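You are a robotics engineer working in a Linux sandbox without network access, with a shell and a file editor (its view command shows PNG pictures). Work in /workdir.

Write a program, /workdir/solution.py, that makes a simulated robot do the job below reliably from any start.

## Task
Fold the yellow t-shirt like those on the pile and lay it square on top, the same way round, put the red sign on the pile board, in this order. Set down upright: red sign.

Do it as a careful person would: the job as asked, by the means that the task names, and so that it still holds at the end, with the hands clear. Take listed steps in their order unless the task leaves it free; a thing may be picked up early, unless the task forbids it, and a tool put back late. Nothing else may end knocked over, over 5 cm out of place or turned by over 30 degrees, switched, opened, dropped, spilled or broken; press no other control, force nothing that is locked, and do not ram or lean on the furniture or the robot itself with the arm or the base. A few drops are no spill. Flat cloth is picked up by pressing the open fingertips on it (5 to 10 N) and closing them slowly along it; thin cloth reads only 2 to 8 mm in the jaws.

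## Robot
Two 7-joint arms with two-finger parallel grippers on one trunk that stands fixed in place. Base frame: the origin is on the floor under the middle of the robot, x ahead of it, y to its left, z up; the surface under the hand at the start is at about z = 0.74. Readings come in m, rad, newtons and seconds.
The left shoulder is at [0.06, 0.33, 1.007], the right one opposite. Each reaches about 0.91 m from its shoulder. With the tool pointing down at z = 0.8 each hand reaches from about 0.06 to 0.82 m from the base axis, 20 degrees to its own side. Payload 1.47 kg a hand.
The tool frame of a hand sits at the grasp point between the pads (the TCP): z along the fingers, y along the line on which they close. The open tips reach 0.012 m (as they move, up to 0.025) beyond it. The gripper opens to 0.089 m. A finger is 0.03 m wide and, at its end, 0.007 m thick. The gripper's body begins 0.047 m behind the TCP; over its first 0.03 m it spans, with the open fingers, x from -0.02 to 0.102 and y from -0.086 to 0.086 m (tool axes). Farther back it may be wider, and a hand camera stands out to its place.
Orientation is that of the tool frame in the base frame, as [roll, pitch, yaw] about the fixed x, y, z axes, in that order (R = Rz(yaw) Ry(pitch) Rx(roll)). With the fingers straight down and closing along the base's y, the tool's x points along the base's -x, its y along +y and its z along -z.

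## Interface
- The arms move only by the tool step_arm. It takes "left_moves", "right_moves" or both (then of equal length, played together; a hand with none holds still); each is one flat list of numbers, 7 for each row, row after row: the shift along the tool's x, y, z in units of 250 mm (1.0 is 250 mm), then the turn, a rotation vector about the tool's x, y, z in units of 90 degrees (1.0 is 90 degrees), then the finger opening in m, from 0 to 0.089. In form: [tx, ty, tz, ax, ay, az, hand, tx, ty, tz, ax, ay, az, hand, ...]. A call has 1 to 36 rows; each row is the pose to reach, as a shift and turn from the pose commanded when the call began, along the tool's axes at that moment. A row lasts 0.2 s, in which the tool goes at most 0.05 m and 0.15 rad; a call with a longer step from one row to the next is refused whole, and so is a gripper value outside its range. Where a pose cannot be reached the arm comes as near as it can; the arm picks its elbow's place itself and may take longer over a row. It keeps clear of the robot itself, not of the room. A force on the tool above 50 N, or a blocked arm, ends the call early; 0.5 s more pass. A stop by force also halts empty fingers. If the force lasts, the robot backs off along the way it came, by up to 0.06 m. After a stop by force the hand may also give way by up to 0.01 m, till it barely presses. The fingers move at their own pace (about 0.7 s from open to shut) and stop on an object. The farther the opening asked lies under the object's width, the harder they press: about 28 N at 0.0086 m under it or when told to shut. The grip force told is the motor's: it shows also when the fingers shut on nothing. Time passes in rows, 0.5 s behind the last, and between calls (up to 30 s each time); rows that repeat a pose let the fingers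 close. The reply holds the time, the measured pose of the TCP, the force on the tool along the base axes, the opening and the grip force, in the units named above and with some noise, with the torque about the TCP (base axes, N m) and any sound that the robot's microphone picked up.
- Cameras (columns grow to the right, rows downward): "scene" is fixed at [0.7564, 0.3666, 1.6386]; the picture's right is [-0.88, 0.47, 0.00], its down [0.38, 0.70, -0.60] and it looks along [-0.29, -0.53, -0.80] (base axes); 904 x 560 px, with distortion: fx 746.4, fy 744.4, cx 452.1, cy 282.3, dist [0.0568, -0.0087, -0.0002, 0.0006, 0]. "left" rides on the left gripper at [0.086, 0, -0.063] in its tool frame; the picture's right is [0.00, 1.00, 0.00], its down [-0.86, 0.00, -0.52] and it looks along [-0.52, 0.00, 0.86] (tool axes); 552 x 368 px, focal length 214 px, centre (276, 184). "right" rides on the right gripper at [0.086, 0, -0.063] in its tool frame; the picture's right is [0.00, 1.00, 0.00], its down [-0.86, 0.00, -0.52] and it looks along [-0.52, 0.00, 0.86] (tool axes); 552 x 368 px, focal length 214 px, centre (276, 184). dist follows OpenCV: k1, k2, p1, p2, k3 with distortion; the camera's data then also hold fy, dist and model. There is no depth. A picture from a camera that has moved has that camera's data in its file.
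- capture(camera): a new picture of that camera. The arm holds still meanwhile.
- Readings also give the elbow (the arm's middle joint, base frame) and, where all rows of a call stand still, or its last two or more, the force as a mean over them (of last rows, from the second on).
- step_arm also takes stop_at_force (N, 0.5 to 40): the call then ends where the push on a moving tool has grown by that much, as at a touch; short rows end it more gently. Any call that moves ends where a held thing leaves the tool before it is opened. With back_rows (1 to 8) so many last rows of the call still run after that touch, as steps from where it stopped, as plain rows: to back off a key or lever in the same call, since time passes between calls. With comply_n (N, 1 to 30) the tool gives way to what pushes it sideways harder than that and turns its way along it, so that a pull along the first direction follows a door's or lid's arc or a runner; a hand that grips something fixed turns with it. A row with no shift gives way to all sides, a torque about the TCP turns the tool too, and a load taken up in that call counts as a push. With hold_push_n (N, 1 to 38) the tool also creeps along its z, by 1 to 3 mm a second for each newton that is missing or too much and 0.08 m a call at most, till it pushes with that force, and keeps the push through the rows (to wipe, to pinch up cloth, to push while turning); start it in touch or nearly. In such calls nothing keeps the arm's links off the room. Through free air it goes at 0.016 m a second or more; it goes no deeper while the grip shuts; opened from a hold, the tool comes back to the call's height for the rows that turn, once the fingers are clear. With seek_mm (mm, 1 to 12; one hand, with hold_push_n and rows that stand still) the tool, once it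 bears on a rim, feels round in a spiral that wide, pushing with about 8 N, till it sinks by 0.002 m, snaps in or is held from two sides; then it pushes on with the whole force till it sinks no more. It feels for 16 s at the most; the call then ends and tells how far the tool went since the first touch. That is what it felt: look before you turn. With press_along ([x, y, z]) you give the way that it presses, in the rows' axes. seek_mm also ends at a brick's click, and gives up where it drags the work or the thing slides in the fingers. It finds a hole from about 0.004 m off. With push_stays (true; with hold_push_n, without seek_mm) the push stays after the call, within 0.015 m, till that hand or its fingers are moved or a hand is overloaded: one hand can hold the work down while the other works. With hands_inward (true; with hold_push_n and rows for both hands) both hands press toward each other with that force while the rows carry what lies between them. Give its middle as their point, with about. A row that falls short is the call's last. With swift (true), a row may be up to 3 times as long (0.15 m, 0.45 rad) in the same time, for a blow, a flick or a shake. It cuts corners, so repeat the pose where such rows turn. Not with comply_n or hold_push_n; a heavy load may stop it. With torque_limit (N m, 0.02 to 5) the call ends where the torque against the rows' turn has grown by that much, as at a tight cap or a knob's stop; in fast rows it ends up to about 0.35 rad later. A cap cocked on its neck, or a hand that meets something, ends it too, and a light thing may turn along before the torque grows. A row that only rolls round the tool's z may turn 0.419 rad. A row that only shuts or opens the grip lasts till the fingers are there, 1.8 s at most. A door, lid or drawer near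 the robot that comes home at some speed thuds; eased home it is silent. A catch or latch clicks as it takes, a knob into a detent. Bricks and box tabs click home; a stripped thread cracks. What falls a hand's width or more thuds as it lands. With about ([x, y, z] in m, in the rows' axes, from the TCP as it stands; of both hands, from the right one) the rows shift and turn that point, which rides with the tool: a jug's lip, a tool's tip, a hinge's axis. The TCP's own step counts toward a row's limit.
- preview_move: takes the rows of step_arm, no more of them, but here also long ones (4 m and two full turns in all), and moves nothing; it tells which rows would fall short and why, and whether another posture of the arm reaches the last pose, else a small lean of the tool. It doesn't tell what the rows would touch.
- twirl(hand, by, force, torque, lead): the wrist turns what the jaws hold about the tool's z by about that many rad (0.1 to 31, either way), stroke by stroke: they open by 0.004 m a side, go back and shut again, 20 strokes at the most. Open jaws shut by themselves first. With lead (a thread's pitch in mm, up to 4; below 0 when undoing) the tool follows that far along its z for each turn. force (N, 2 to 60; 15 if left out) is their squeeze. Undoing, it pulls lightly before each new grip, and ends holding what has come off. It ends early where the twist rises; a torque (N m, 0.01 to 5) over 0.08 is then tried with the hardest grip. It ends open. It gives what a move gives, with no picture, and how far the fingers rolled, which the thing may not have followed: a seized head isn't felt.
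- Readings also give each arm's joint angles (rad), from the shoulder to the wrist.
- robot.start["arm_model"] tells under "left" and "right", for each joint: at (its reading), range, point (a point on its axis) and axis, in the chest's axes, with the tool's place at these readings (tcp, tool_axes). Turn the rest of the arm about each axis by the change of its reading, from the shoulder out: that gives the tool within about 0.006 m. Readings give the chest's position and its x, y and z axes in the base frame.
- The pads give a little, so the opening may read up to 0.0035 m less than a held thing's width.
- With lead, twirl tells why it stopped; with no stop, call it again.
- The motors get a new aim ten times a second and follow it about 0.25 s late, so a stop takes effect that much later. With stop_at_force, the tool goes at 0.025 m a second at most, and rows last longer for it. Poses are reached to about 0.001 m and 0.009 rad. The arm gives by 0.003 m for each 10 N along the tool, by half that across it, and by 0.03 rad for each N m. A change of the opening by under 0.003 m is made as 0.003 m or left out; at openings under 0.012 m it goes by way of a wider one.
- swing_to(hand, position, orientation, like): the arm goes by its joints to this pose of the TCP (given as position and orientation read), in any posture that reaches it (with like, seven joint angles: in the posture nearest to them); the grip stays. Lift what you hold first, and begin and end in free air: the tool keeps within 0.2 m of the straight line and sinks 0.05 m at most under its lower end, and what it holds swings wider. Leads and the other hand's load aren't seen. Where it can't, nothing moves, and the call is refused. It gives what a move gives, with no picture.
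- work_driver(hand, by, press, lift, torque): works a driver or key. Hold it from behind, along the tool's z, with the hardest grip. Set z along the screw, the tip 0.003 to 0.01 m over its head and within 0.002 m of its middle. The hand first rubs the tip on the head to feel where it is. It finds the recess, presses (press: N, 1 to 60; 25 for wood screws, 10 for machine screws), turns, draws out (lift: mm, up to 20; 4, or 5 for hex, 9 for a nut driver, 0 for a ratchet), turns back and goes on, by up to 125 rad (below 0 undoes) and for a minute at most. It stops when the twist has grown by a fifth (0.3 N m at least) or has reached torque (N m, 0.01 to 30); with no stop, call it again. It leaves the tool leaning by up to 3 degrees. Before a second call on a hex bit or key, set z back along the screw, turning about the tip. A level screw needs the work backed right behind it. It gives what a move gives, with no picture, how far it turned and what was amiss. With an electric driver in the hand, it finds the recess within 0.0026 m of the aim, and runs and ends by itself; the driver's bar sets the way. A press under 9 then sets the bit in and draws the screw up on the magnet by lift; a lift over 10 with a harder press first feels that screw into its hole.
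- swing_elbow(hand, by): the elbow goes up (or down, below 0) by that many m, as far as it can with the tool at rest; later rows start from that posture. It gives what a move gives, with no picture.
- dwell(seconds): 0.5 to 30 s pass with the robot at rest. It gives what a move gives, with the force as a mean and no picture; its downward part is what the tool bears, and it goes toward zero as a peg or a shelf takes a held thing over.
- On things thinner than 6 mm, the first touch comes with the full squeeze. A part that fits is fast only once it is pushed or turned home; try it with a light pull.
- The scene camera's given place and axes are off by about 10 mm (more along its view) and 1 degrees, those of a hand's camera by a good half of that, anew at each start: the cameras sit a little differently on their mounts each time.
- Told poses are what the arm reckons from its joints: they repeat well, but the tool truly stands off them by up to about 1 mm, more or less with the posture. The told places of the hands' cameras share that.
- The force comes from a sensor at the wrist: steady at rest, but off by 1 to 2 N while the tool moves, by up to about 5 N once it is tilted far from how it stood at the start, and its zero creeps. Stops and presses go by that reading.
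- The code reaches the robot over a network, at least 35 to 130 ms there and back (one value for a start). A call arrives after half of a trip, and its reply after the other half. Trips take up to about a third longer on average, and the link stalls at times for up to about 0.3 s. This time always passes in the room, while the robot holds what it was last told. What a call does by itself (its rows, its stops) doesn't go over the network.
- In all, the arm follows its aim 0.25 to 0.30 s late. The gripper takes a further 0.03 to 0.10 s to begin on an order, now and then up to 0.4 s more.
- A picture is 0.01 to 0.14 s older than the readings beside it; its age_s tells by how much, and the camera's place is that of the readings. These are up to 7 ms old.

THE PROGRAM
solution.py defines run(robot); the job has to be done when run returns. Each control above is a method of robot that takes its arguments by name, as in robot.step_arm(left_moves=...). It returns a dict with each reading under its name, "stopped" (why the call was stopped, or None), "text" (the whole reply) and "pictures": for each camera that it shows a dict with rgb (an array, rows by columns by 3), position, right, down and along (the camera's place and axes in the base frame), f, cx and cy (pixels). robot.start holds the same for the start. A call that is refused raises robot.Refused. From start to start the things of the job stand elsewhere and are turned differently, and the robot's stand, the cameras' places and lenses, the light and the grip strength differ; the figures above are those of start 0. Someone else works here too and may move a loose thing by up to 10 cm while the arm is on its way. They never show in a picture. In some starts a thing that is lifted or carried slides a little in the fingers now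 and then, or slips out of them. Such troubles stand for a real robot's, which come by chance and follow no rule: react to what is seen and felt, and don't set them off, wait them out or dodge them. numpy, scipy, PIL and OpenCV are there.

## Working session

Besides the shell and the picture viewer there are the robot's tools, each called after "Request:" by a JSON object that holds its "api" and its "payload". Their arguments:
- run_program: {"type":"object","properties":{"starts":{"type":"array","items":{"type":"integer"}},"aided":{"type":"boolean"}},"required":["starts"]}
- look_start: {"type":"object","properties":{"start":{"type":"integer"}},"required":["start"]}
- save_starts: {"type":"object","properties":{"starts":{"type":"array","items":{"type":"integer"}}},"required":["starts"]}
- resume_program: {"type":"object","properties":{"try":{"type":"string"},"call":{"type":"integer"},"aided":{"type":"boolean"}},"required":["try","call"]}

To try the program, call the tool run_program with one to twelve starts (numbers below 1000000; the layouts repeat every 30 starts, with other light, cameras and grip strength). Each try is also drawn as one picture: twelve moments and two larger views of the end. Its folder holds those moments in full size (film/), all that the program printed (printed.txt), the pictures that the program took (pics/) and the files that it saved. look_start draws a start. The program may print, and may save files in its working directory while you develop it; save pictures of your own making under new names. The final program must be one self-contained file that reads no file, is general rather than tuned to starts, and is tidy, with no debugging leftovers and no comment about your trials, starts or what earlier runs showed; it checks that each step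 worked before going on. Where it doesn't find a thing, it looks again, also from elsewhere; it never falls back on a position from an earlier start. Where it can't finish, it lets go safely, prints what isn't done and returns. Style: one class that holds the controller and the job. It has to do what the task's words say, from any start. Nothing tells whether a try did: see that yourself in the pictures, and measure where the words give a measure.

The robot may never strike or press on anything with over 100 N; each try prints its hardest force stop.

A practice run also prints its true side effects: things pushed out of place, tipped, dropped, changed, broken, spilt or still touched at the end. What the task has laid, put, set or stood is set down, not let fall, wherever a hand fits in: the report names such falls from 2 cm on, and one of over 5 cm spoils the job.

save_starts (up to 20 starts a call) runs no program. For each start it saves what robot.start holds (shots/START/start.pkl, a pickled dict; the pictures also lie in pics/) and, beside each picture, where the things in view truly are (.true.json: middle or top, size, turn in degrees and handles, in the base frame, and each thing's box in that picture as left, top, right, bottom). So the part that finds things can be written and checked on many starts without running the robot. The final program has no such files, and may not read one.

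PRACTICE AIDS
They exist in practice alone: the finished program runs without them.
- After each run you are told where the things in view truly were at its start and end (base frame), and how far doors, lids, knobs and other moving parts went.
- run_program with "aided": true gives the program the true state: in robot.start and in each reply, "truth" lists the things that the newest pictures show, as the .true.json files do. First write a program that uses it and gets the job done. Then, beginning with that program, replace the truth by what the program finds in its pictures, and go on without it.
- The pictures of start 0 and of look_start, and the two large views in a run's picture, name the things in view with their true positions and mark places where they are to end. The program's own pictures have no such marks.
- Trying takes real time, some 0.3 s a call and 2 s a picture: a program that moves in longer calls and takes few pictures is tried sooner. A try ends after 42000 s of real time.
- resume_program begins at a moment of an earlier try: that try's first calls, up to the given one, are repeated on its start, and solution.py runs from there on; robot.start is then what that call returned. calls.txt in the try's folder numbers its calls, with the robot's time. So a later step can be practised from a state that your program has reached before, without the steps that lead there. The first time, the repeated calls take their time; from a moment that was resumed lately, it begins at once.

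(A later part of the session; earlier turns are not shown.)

View /workdir/v/a.png

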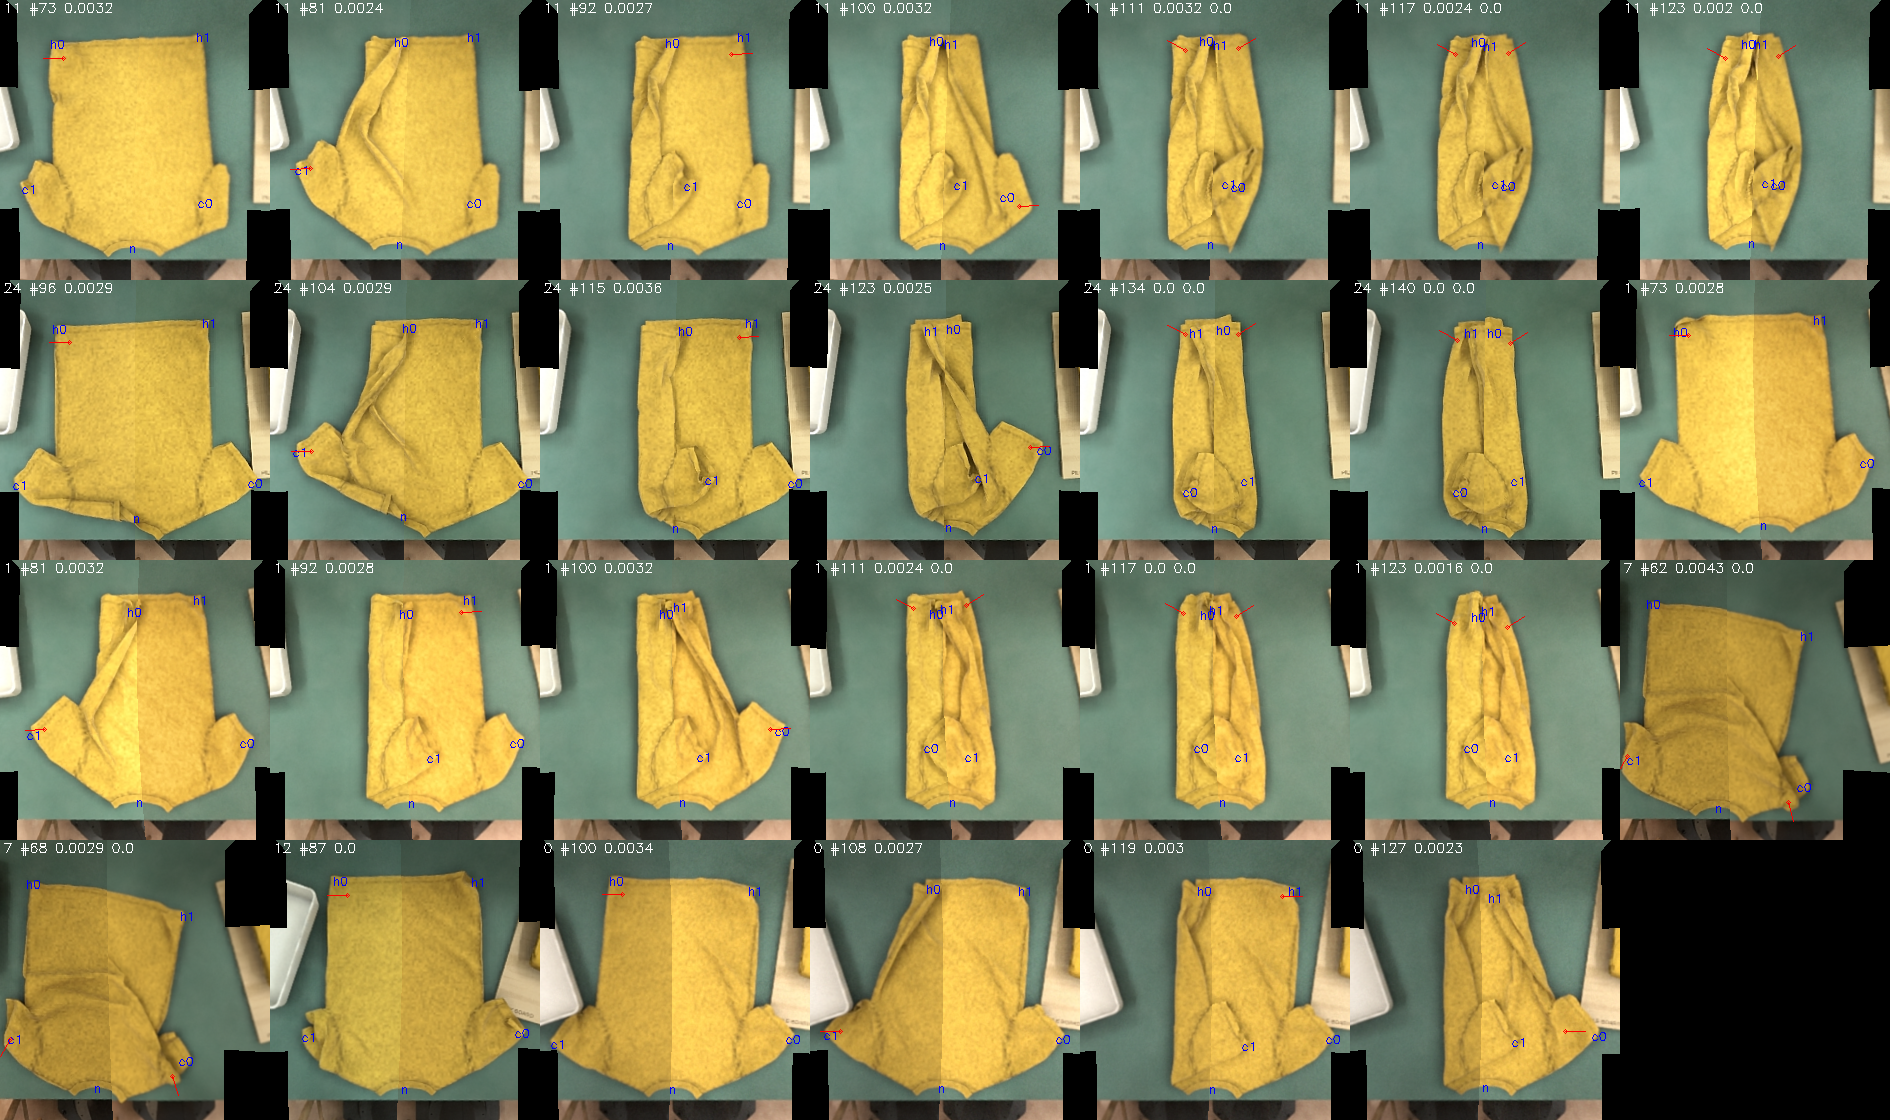

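```bash
cd /workdir && ls && wc -l src/*.py && cat src/00_head.py src/10_motion.py
```

```text
a.py
b.py
base.py
build.sh
dev.py
dev_log.py
e.py
fin.py
kin.py
lib.py
mock.py
mock2.py
off.py
pf.py
pics
q.py
runs
shots
show.py
sm.py
solution.py
src
start0
starts.py
tools.py
tr.py
truth.py
v
view.py
   41 src/00_head.py
  162 src/10_motion.py
  134 src/20_vision.py
  190 src/30_table.py
  328 src/40_cloth.py
   66 src/50_job.py
  921 total
"""Fold the loose t-shirt, lay it on the pile and stand the red sign on the pile board."""

import itertools

import cv2
import numpy as np
from scipy.optimize import least_squares, minimize
from scipy.spatial.transform import Rotation

LEFT, RIGHT = HANDS = ("left", "right")
SIDE = {LEFT: 1, RIGHT: -1}
SHOULDER = {hand: np.array([0.06, SIDE[hand] * 0.33, 1.007]) for hand in HANDS}
KEEP = np.nan

TABLE = 0.74
PILE_TOP = TABLE + 0.05
SIGN_THICK = 0.0315  # seen from above, the sign is thinner than this while it stands
TIP = 0.025  # from the TCP to the fingertips
WIDE = 0.089
POSTURE = [0.1, -0.3, 0.0, 1.8, 0.0, 1.0, -1.4]  # elbow up, wrist in mid range
# Balls (x, y, z, radius) that enclose a hand, in tool axes.
HULL = np.array([
    [0, 0.02, 0.005, 0.016], [0, -0.02, 0.005, 0.016], [0, 0.04, -0.035, 0.025],
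    [0, -0.04, -0.035, 0.025], [0.075, 0, -0.075, 0.035], [0, 0, -0.1, 0.055],
    [0, 0, -0.16, 0.055], [0, 0, -0.23, 0.055],
])

# Top views are maps of the table: columns run along x, rows along y.
CELL = 0.002
ORIGIN = np.array([0.1, -0.8])
GRID = ORIGIN + CELL * np.dstack(np.meshgrid(np.arange(450), np.arange(750)))

# Half the outline of the flat shirt: (down from the collar, out from the middle).
NECK, CUFF, CUFF_LOW = (0.012, 0.064), (0.113, 0.257), (0.2, 0.2)
ARMPIT, HEM = (0.183, 0.162), (0.435, 0.162)
OUTLINE = [(0.018, 0.02), (0.0, 0.054), NECK, (0.044, 0.137), CUFF, CUFF_LOW, ARMPIT, HEM]
TRUNK = OUTLINE[:3] + [(0.03, 0.09), (0.21, 0.162), HEM]
# How far from the middle the sides are creased, and how far short of the collar the hem ends.
CREASE_AT_SLEEVE, CREASE_AT_HEM, HEM_SHORT = 0.087, 0.08, 0.03
HEM_FIRST, HEM_STROKE, HALF_STROKE, HALF_WIDEN = True, 0.025, 0.0, 0.004


class ShirtFolder:
    """Drives both arms through the job.

    A pose is [x, y, z, yaw, lean x, lean y, opening] of the fingertips. The yaw is in degrees
    and mirrored between the hands: at 0 the camera faces the robot, at 90 the other hand.
    The lean tips the fingers from straight down toward +x and +y, in degrees.
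    """

    def __init__(self, robot):
        self.robot = robot
        self.reading = robot.start
        self.pose = {hand: self.aim((0, 0), 0, 90, (0, 0), WIDE) for hand in HANDS}
        self.mount = {hand: np.zeros(6) for hand in HANDS}
        self.edge = self.lane = None  # the table's near edge (x), the middle of its free part (y)
        self.blocked = self.pile = self.chest = None
        self.troubles = (RuntimeError, robot.Refused)
        self.note(robot.start)

    # ---- Geometry ----

    @staticmethod
    def aim(xy=(KEEP, KEEP), z=KEEP, yaw=KEEP, lean=(KEEP, KEEP), grip=KEEP):
        """A pose in which whatever is left out stays as it is."""
        return np.array([xy[0], xy[1], z, yaw, lean[0], lean[1], grip], float)

    @staticmethod
    def unit(vector):
        return np.asarray(vector, float) / max(np.linalg.norm(vector), 1e-9)

    @staticmethod
    def across(vector):
        """The vector turned left by a right angle."""
        return np.array([-vector[1], vector[0]])

    @staticmethod
    def toe(hand, degrees, ahead=0):
        """The lean that tips the fingers toward the other hand."""
        return ahead, -SIDE[hand] * degrees

    @staticmethod
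    def yaw_for(hand, closing, near):
        """The yaw nearest to a given one at which the jaws close along a direction."""
        yaw = SIDE[hand] * (np.degrees(np.arctan2(closing[1], closing[0])) - 90)
        return np.clip(near + (yaw - near + 90) % 180 - 90, 0, 305)

    @staticmethod
    def tool(hand, pose):
        """The TCP and the tool's rotation at a pose."""
        lean = Rotation.from_rotvec([pose[5], -pose[4], 0], degrees=True)
        turn = lean * Rotation.from_euler("yz", [180, SIDE[hand] * pose[3]], degrees=True)
        return pose[:3] - turn.apply([0, 0, TIP]), turn

    def reaches(self, hand, pose):
        tcp, turn = self.tool(hand, pose)
        along = turn.apply([0, 0, 1])
        arm = tcp - SHOULDER[hand]
        wrist = arm - 0.247 * along - 0.076 * self.unit(arm - (arm @ along) * along)
        return np.linalg.norm(wrist) < 0.638

    def within_reach(self, hand, pose):
        """The pose, leant away from the shoulder as far as it takes, or else drawn in."""
        pose = pose.copy()
        arm = pose[:3] - SHOULDER[hand]
        outward = self.unit(arm[:2])
        stretched = outward * (np.degrees(np.arccos(-self.unit(arm)[2])) - 16)
        for _ in range(150):
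            if self.reaches(hand, pose):
                break
            if np.linalg.norm(stretched - pose[4:6]) > 2:
                pose[4:6] += 2 * self.unit(stretched - pose[4:6])
            else:
                pose[:2] -= 0.003 * outward
        return pose

    def clearance(self, poses):
        balls = []
        for hand in HANDS:
            tcp, turn = self.tool(hand, poses[hand])
            balls.append(tcp + turn.apply(HULL[:, :3]))
        apart = np.linalg.norm(balls[0][:, None] - balls[1], axis=2)
        return (apart - HULL[:, 3, None] - HULL[:, 3]).min()

    # ---- Motion ----

    def note(self, reply):
        """Take the hands' poses from a reply; the openings stay as they were ordered."""
        self.reading = reply
        for hand, pose in self.pose.items():
            turn = Rotation.from_euler("xyz", reply[hand + "_orientation"])
            along = turn.apply([0, 0, 1])
            lean = self.unit(along[:2]) * np.degrees(np.arccos(np.clip(-along[2], -1, 1)))
            upright = Rotation.from_rotvec([-lean[1], lean[0], 0], degrees=True) * turn
            ahead = upright.apply([-1, 0, 0])
            yaw = SIDE[hand] * np.degrees(np.arctan2(ahead[1], ahead[0]))
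            pose[:3] = reply[hand + "_position"] + TIP * along
            pose[3] += (yaw - pose[3] + 180) % 360 - 180
            pose[4:6] = lean

    def plan(self, steps):
        """Rows through the steps; a step maps hands to poses and may set "pace" and "rows"."""
        rows = [{hand: pose.copy() for hand, pose in self.pose.items()}]
        for step in steps:
            start, change = rows[-1], {}
            count = step.get("rows", 1)
            for hand in HANDS:
                goal = step.get(hand, start[hand])
                goal = np.where(np.isnan(goal), start[hand], goal)
                change[hand] = (self.within_reach(hand, goal) if hand in step else goal) - start[hand]
                way = np.linalg.norm(change[hand][:3]) / step.get("pace", 0.045)
                turn = (abs(change[hand][3]) + np.linalg.norm(change[hand][4:6])) / 8
                count = max(count, int(np.ceil(max(way, turn))))
            for share in np.arange(1, count + 1) / count:
                rows.append({hand: start[hand] + share * change[hand] for hand in HANDS})
        return rows[1:]

    def move(self, *steps, **options):
        """Move through the steps and tell whether the hands arrived."""
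        hands = [hand for hand in HANDS if any(hand in step for step in steps)]
        rows = self.plan(steps)
        if min(map(self.clearance, rows)) < min(0, self.clearance(self.pose) - 0.002):
            raise RuntimeError("the hands would meet")
        for first in range(0, len(rows), 36):
            part = rows[first:first + 36]
            moves = {}
            for hand in hands:
                tcp, turn = self.tool(hand, self.pose[hand])
                flat = moves[hand + "_moves"] = []
                for row in part:
                    to_tcp, to_turn = self.tool(hand, row[hand])
                    flat += list(turn.inv().apply(to_tcp - tcp) / 0.25)
                    flat += list((turn.inv() * to_turn).as_rotvec() / (np.pi / 2))
                    flat.append(min(max(row[hand][6], 0.0), WIDE))
            reply = self.robot.step_arm(**moves, **options)
            self.pose = {hand: pose.copy() for hand, pose in part[-1].items()}
            self.note(reply)
            short = max(np.linalg.norm(self.pose[hand][:3] - part[-1][hand][:3]) for hand in hands)
            if reply["stopped"] or (short > 0.01 and "hold_push_n" not in options):
                return False
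        return True

    def swing_home(self, hand):
        """Bring an arm into its working posture."""
        home = self.aim((0.42, SIDE[hand] * 0.3), 1.08, 90, (0, 0), self.pose[hand][6])
        tcp, turn = self.tool(hand, home)
        reply = self.robot.swing_to(hand=hand, position=tcp.tolist(), like=POSTURE,
                                    orientation=turn.as_euler("xyz").tolist())
        self.pose[hand] = home
        self.note(reply)

    def holds(self, hand):
        return self.pose[hand][6] < 0.001 and self.reading[hand + "_width"] > 0.0008

    def carry(self, *steps, **options):
        """Move with something in the hands, which has to stay there."""
        loaded = [hand for hand in HANDS if self.holds(hand)]
        if not self.move(*steps, **options) or not all(map(self.holds, loaded)):
            raise RuntimeError("the load slipped or the arm was stopped")

    def rest(self, hand):
        return self.aim((self.edge + 0.16, self.lane + SIDE[hand] * 0.38), 1.03, 90, (0, 0), WIDE)
```

```bash
cd /workdir && cat src/20_vision.py
```

```text
    # ---- Pictures ----

    def snap(self, hand):
        return dict(self.robot.capture(camera=hand)["pictures"][hand], hand=hand)

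    def camera(self, picture, mount=None):
        """Where a picture was taken from, and its axes as columns."""
        mount = self.mount[picture["hand"]] if mount is None else mount
        axes = np.column_stack([picture["right"], picture["down"], picture["along"]])
        place = picture["position"] + axes @ mount[:3]
        return place, axes @ Rotation.from_rotvec(mount[3:]).as_matrix()

    def top_view(self, picture, height):
        """The picture laid onto a level plane, and the cells that it shows past the fingers."""
        place, axes = self.camera(picture)
        rays = (GRID - place[:2]) @ axes[:2] + (height - place[2]) * axes[2]
        depth = np.maximum(rays[..., 2], 1e-3)
        column = (picture["cx"] - 0.5 + picture["f"] * rays[..., 0] / depth).astype(np.float32)
        row = (picture["cy"] - 0.5 + picture["f"] * rays[..., 1] / depth).astype(np.float32)
        rgb = np.asarray(picture["rgb"], np.uint8)
        aside = np.abs(column - picture["cx"])
        fingers = (row > 200) & (aside > 62) & (aside < row - 60)
        seen = (aside < rgb.shape[1] / 2 - 2) & (row > 1) & (row < 305) & ~fingers
        return cv2.remap(rgb, column, row, cv2.INTER_LINEAR, borderMode=cv2.BORDER_REPLICATE), seen

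    def calibrate(self, pictures):
        """Find how the cameras sit on their mounts: rays to the same spot have to cross."""
        height = TABLE + 0.03
        sift = cv2.SIFT_create(contrastThreshold=0.01)
        features = []
        for picture in pictures:
            rgb, seen = self.top_view(picture, height)
            grey = cv2.cvtColor(rgb, cv2.COLOR_RGB2GRAY)
            points = sift.detect(grey, cv2.erode(np.uint8(seen), np.ones((7, 7))))
            points = list({point.pt: point for point in points}.values())
            for point in points:
                point.angle = 0
            points, looks = sift.compute(grey, points)
            spots = ORIGIN + CELL * np.array([point.pt for point in points]).reshape(-1, 2)
            place, axes = self.camera(picture)
            rays = (np.column_stack([spots, np.full(len(spots), height)]) - place) @ axes
            features.append((spots, rays / np.linalg.norm(rays, axis=1, keepdims=True), looks))
        pairs = []
        for a, b in itertools.combinations(range(len(pictures)), 2):
            if min(len(features[a][0]), len(features[b][0])) < 10:
                continue
            matches = cv2.BFMatcher().knnMatch(features[a][2], features[b][2], k=2)
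            found = [(best.queryIdx, best.trainIdx) for best, other in matches
                     if best.distance < 0.7 * other.distance]
            i, j = np.array(found, int).reshape(-1, 2).T
            near = np.linalg.norm(features[a][0][i] - features[b][0][j], axis=1) < 0.08
            pairs.append((a, b, features[a][1][i[near]], features[b][1][j[near]]))
        spread = np.tile([0.005] * 3 + [0.01] * 3, 2)

        def misses(values):
            mounts = dict(zip(HANDS, (values * spread).reshape(2, 6)))
            cameras = [self.camera(picture, mounts[picture["hand"]]) for picture in pictures]
            gaps = [0.3 * values]
            for a, b, rays_a, rays_b in pairs:
                across = np.cross(rays_a @ cameras[a][1].T, rays_b @ cameras[b][1].T)
                across /= np.maximum(np.linalg.norm(across, axis=1, keepdims=True), 0.1)
                gaps.append(across @ (cameras[a][0] - cameras[b][0]) / 0.001)
            return np.concatenate(gaps)

        values = np.zeros(12)
        for scale in (3.0, 0.7):
            values = least_squares(misses, values, loss="cauchy", f_scale=scale).x
        self.mount = dict(zip(HANDS, (values * spread).reshape(2, 6)))

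    def colours(self, pictures, height):
        """Colour masks of a level plane, each cell from the picture that sees it steepest."""
        rgb = np.zeros(GRID.shape[:2] + (3,), np.float32)
        least = np.full(GRID.shape[:2], np.inf)
        for picture in pictures:
            view, seen = self.top_view(picture, height)
            place = self.camera(picture)[0]
            slant = np.linalg.norm(GRID - place[:2], axis=2) / (place[2] - height)
            steeper = seen & (slant < least)
            rgb[steeper], least[steeper] = view[steeper], slant[steeper]
        red, green, blue = np.moveaxis(cv2.GaussianBlur(rgb, (0, 0), 0.7) + 4, 2, 0)
        warmth, yellowness = (red - green) / (red + green), (green - blue) / (green + blue)
        seen = np.isfinite(least)
        return {
            "seen": seen,
            "yellow": seen & (yellowness > 0.29) & (warmth > -0.05) & (warmth < 0.22),
            "green": seen & (warmth < -0.05) & (yellowness < 0.25) & (green > 30),
            "red": seen & (warmth > 0.25) & (yellowness < 0.14) & (red > 55),
        }

    # ---- Masks ----

    @staticmethod
    def distance(mask):
        """Each cell's distance from a mask."""
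        return CELL * cv2.distanceTransform(np.uint8(~mask), cv2.DIST_L2, 5)

    @staticmethod
    def area(mask):
        return np.count_nonzero(mask) * CELL ** 2

    @staticmethod
    def closed(mask):
        return cv2.morphologyEx(np.uint8(mask), cv2.MORPH_CLOSE, np.ones((5, 5))) > 0

    @staticmethod
    def polygon(corners):
        mask = np.zeros(GRID.shape[:2], np.uint8)
        cv2.fillPoly(mask, [np.int32(np.round(16 * (corners - ORIGIN) / CELL))], 1, shift=4)
        return mask > 0

    @staticmethod
    def cell(point):
        index = np.round((point - ORIGIN) / CELL).astype(int)[::-1]
        return tuple(np.clip(index, 0, np.array(GRID.shape[:2]) - 1))

    def blobs(self, mask, least_area):
        """A mask's separate parts with their holes filled, the largest first."""
        mask = cv2.morphologyEx(np.uint8(mask), cv2.MORPH_OPEN, np.ones((3, 3)))
        contours = cv2.findContours(mask, cv2.RETR_EXTERNAL, cv2.CHAIN_APPROX_SIMPLE)[0]
        return [self.polygon(ORIGIN + CELL * contour[:, 0])
                for contour in sorted(contours, key=cv2.contourArea, reverse=True)
                if cv2.contourArea(contour) * CELL ** 2 > least_area]

    def rectangle(self, mask):
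        """The middle, the long axis, and the length and width of the rectangle round a mask."""
        middle, size, angle = cv2.minAreaRect(np.float32(GRID[mask]))
        axis = np.array([np.cos(np.radians(angle)), np.sin(np.radians(angle))])
        axis = axis if size[0] > size[1] else self.across(axis)
        return np.array(middle), axis, np.array(sorted(size, reverse=True))

    def local(self, origin, axis):
        """Each cell's place along an axis and to the left of it."""
        return (GRID - origin) @ axis, (GRID - origin) @ self.across(axis)
```

```bash
cd /workdir && cat src/30_table.py
```

```text
    # ---- The table ----

    def survey(self):
        """Look round: calibrate the cameras, and find the table's edge, the pile and room to work."""
        for hand in (RIGHT, LEFT):
            self.swing_home(hand)
        pictures = []
        for x, y, z, yaw, ahead, toe in [
            (0.48, 0.18, 1.0, 30, -10, 10), (0.55, 0.25, 1.03, 90, 10, 30),
            (0.52, 0.17, 1.0, 200, 25, 0), (0.56, 0.15, 0.98, 270, 10, -5),
            (0.55, 0.36, 1.03, 130, 5, 15),
        ]:
            self.move({hand: self.aim((x, SIDE[hand] * y), z, yaw, self.toe(hand, toe, ahead), WIDE)
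                       for hand in HANDS})
            pictures += [self.snap(hand) for hand in HANDS]
        self.calibrate(pictures)
        view = self.colours(pictures, TABLE)
        top = view["green"][np.abs(GRID[:, 0, 1]) < 0.35].mean(axis=0) > 0.4
        yellow = self.blobs(view["yellow"] & (GRID[..., 0] < GRID[0, top.argmax(), 0] + 0.6), 0.015)
        if not top.any() or len(yellow) < 2:
            raise RuntimeError("the table with its shirts isn't in sight")
        self.edge = GRID[0, top.argmax(), 0]
        pile = min(yellow, key=lambda blob: view["green"][self.distance(blob) < 0.02].mean())
        self.pile = self.rectangle(pile)
        self.blocked = np.zeros(GRID.shape[:2], bool)
        self.map_room(view)
        self.measure_pile()

    def map_room(self, view):
        """Mark what stands on the table, and find the middle of the widest free lane."""
        loose = view["yellow"] & ~self.on_pile(0.03) | view["red"]
        shown = view["seen"] & (self.distance(loose) > 0.015)
        things = cv2.morphologyEx(np.uint8(shown & ~view["green"]), cv2.MORPH_OPEN, np.ones((4, 4)))
        self.blocked[shown] = things[shown]
        self.blocked &= np.abs(GRID[..., 0] - self.edge - 0.265) < 0.255
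        taken = self.blocked[:, GRID[0, :, 0] < self.edge + 0.46].any(axis=1)
        room = self.distance((taken | (np.abs(GRID[:, 0, 1]) > 0.45))[:, None])
        self.lane = GRID[room.argmax(), 0, 1]

    def over_pile(self):
        """A picture from straight above the pile."""
        self.move({RIGHT: self.aim(self.pile[0] - [0.04, 0.05], 0.99, 90, self.toe(RIGHT, 25), WIDE)})
        return self.snap(RIGHT)

    def pile_top(self, height):
        """The pile's mask, and the middle of the print that shows on it."""
        view = self.colours([self.over_pile()], height)
        near = self.blobs(view["yellow"] & (np.linalg.norm(GRID - self.pile[0], axis=2) < 0.25), 0.018)
        if not near:
            raise RuntimeError("the pile isn't in sight")
        hull = self.polygon(cv2.convexHull(np.float32(GRID[near[0]]))[:, 0])
        prints = self.blobs(view["green"] & (self.distance(~hull) > 0.006), 0.0008)
        return near[0], GRID[prints[0]].mean(axis=0) if prints else None

    def measure_pile(self):
        """The pile's middle, the direction of its collars, and its length and width."""
        mask, self.chest = self.pile_top(PILE_TOP - 0.01)
        if self.chest is None:
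            raise RuntimeError("the pile's top shirt can't be made out")
        middle, axis, size = self.rectangle(mask)
        self.pile = middle, axis * np.sign(axis @ (middle - self.chest)), size

    def on_pile(self, margin):
        middle, axis, size = self.pile
        along, aside = self.local(middle, axis)
        return (np.abs(along) < size[0] / 2 + margin) & (np.abs(aside) < size[1] / 2 + margin)

    def find_shirt(self, view, least_area=0.008):
        blobs = self.blobs(self.closed(view["yellow"] & ~self.on_pile(0.025)), least_area)
        return blobs[0] if blobs else None

    def look(self, height=0.004):
        """The shirt's mask from above, and whether the print on its chest shows."""
        for shift in (0, 0.2, -0.2):
            self.move({hand: self.aim((self.edge + 0.22, self.lane + shift + SIDE[hand] * 0.17), 1.04,
                                      90, self.toe(hand, 20), WIDE) for hand in HANDS})
            view = self.colours([self.snap(hand) for hand in HANDS], TABLE + height)
            shirt = self.find_shirt(view)
            if shirt is not None:
                self.map_room(view)
                return shirt, self.area(shirt & view["green"]) > 0.0006
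        raise RuntimeError("the shirt isn't in sight")

    # ---- The sign ----

    def see_sign(self):
        """The sign's middle, long axis and size in a new picture of the right hand, or None."""
        red = self.colours([self.snap(RIGHT)], TABLE + 0.022)["red"]
        blobs = self.blobs(self.closed(red) & (np.abs(GRID[..., 0] - self.edge - 0.27) < 0.29), 0.0006)
        return self.rectangle(blobs[0]) if blobs else None

    def sign_top(self, picture, middle, axis):
        """Where the fallen sign's top points. Its label is a word, a gap and a figure."""
        along, aside = self.local(middle, axis)
        band = np.abs(aside) < 0.007
        red, green, _ = self.top_view(picture, TABLE + 0.022)[0][band].T + 1.0
        pale = np.array([(green / red)[np.abs(along[band] - place) < 0.002].mean()
                         for place in np.linspace(-0.025, 0.025, 51)])
        label = np.flatnonzero(pale >= (pale.min() + pale.max()) / 2)
        inside = np.linspace(label[0], label[-1], 41)[6:-6].astype(int)
        return self.across(axis if pale[inside].argmin() > len(inside) / 2 else -axis)

    def search_sign(self):
        self.move({RIGHT: self.aim(z=max(self.pose[RIGHT][2], 0.93)), LEFT: self.rest(LEFT)})
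        for x, y in ((0.12, -0.36), (0.12, -0.58), (0.12, -0.1), (0.32, -0.4), (0.3, -0.05)):
            self.move({RIGHT: self.aim((self.edge + x, y), 1.0, 90, self.toe(RIGHT, 15), WIDE)})
            sign = self.see_sign()
            if sign is not None:
                return sign
        raise RuntimeError("the sign isn't in sight")

    def grip_sign(self):
        """Go down over the sign, shut the jaws, and tell whether they hold it."""
        if self.move({RIGHT: self.aim(z=TABLE + 0.014)}, stop_at_force=6):
            self.move({RIGHT: self.aim(grip=0), "rows": 2})
            if self.reading["right_width"] > 0.015:
                return True
        self.move({RIGHT: self.aim(grip=WIDE)}, {RIGHT: self.aim(z=TABLE + 0.13)})
        return False

    def set_sign_down(self, opening):
        if self.holds(RIGHT):
            self.move({RIGHT: self.aim(z=TABLE + 0.009)}, stop_at_force=4)
        self.move({RIGHT: self.aim(grip=opening), "rows": 2}, {RIGHT: self.aim(z=TABLE + 0.1), "pace": 0.025},
                  {RIGHT: self.aim(z=TABLE + 0.15, lean=(0, 0), grip=WIDE)})

    def erect_sign(self, middle, axis):
        """Take the fallen sign by its ends, the camera over its top, and tip it back onto its foot."""
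        top = self.sign_top(self.snap(RIGHT), middle, axis)
        yaw = np.clip((205 - np.degrees(np.arctan2(top[1], top[0]))) % 360 - 25, 0, 305)
        self.move({RIGHT: self.aim(middle, TABLE + 0.1, yaw, grip=WIDE)}, {RIGHT: self.aim(z=TABLE + 0.05)})
        if self.grip_sign():
            spot = self.edge + 0.06, min(middle[1], -0.35)
            self.move({RIGHT: self.aim(z=TABLE + 0.044)}, {RIGHT: self.aim(spot, yaw=90), "pace": 0.015},
                      {RIGHT: self.aim(z=TABLE + 0.05, lean=self.toe(RIGHT, 68))})
            self.set_sign_down(WIDE)

    def take_sign(self):
        """Grip the upright sign across its faces, wherever it is by the time the hand gets there."""
        sign = None
        for _ in range(12):
            middle, axis, _ = sign or self.search_sign()
            hover = self.aim(middle, TABLE + 0.07, self.yaw_for(RIGHT, self.across(axis), 100), (0, 0), 0.07)
            self.move({RIGHT: hover + [0, 0, 0.06, 0, 0, 0, 0]}, {RIGHT: hover})
            sign = self.see_sign()
            if sign is None or np.linalg.norm(sign[0] - middle) > 0.006 or abs(sign[1] @ axis) < 0.99:
                continue
            if sign[2][1] > SIGN_THICK:
                self.erect_sign(*sign[:2])
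            elif self.grip_sign():
                return
            sign = None
        raise RuntimeError("the sign couldn't be picked up")

    def move_sign(self, spot, axis):
        """Carry the sign low over the table to a spot, and tell whether it stands upright there."""
        self.take_sign()
        yaw = self.yaw_for(RIGHT, self.across(axis), 100)
        way = [(self.edge + 0.06, self.pose[RIGHT][1]), (self.edge + 0.06, spot[1]), spot]
        self.move({RIGHT: self.aim(z=TABLE + 0.042)},
                  *({RIGHT: self.aim(xy, yaw=yaw), "pace": 0.015} for xy in way))
        held = self.holds(RIGHT)
        self.set_sign_down(0.045)
        sign = self.see_sign()
        return held and sign and np.linalg.norm(sign[0] - spot) < 0.015 and sign[2][1] < SIGN_THICK

    def park_sign(self):
        """Get the sign out of the way of the sleeves."""
        free = (self.distance(self.blocked) > 0.07) & (GRID[..., 1] < self.lane - 0.44)
        spots = GRID[free & (np.abs(GRID[..., 0] - self.edge - 0.08) < 0.025)]
        if len(spots):
            spot = spots[np.linalg.norm(spots - [self.edge + 0.07, self.lane - 0.5], axis=1).argmin()]
            any(self.move_sign(spot, np.array([0, 1])) for _ in range(4))

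    def place_sign(self):
        """Stand the sign on the bare part of the board."""
        for _ in range(6):
            view = self.colours([self.over_pile()], TABLE + 0.009)
            boards = self.blobs(view["seen"] & ~view["green"] & ~view["red"] & self.on_pile(0.13), 0.04)
            if not boards:
                continue
            middle, axis, _ = self.pile
            room = np.minimum(self.distance(~boards[0]), self.distance(view["yellow"]) - 0.02)
            along, aside = self.local(middle, axis)
            room = np.where((np.abs(aside) < 0.05) & (along < 0) & ~self.on_pile(0), room, 0)
            best = (room - 0.1 * np.abs(aside)).argmax()
            if room.flat[best] > 0.015 and self.move_sign(GRID.reshape(-1, 2)[best], self.across(axis)):
                return
        raise RuntimeError("the sign doesn't stand on the board")
```

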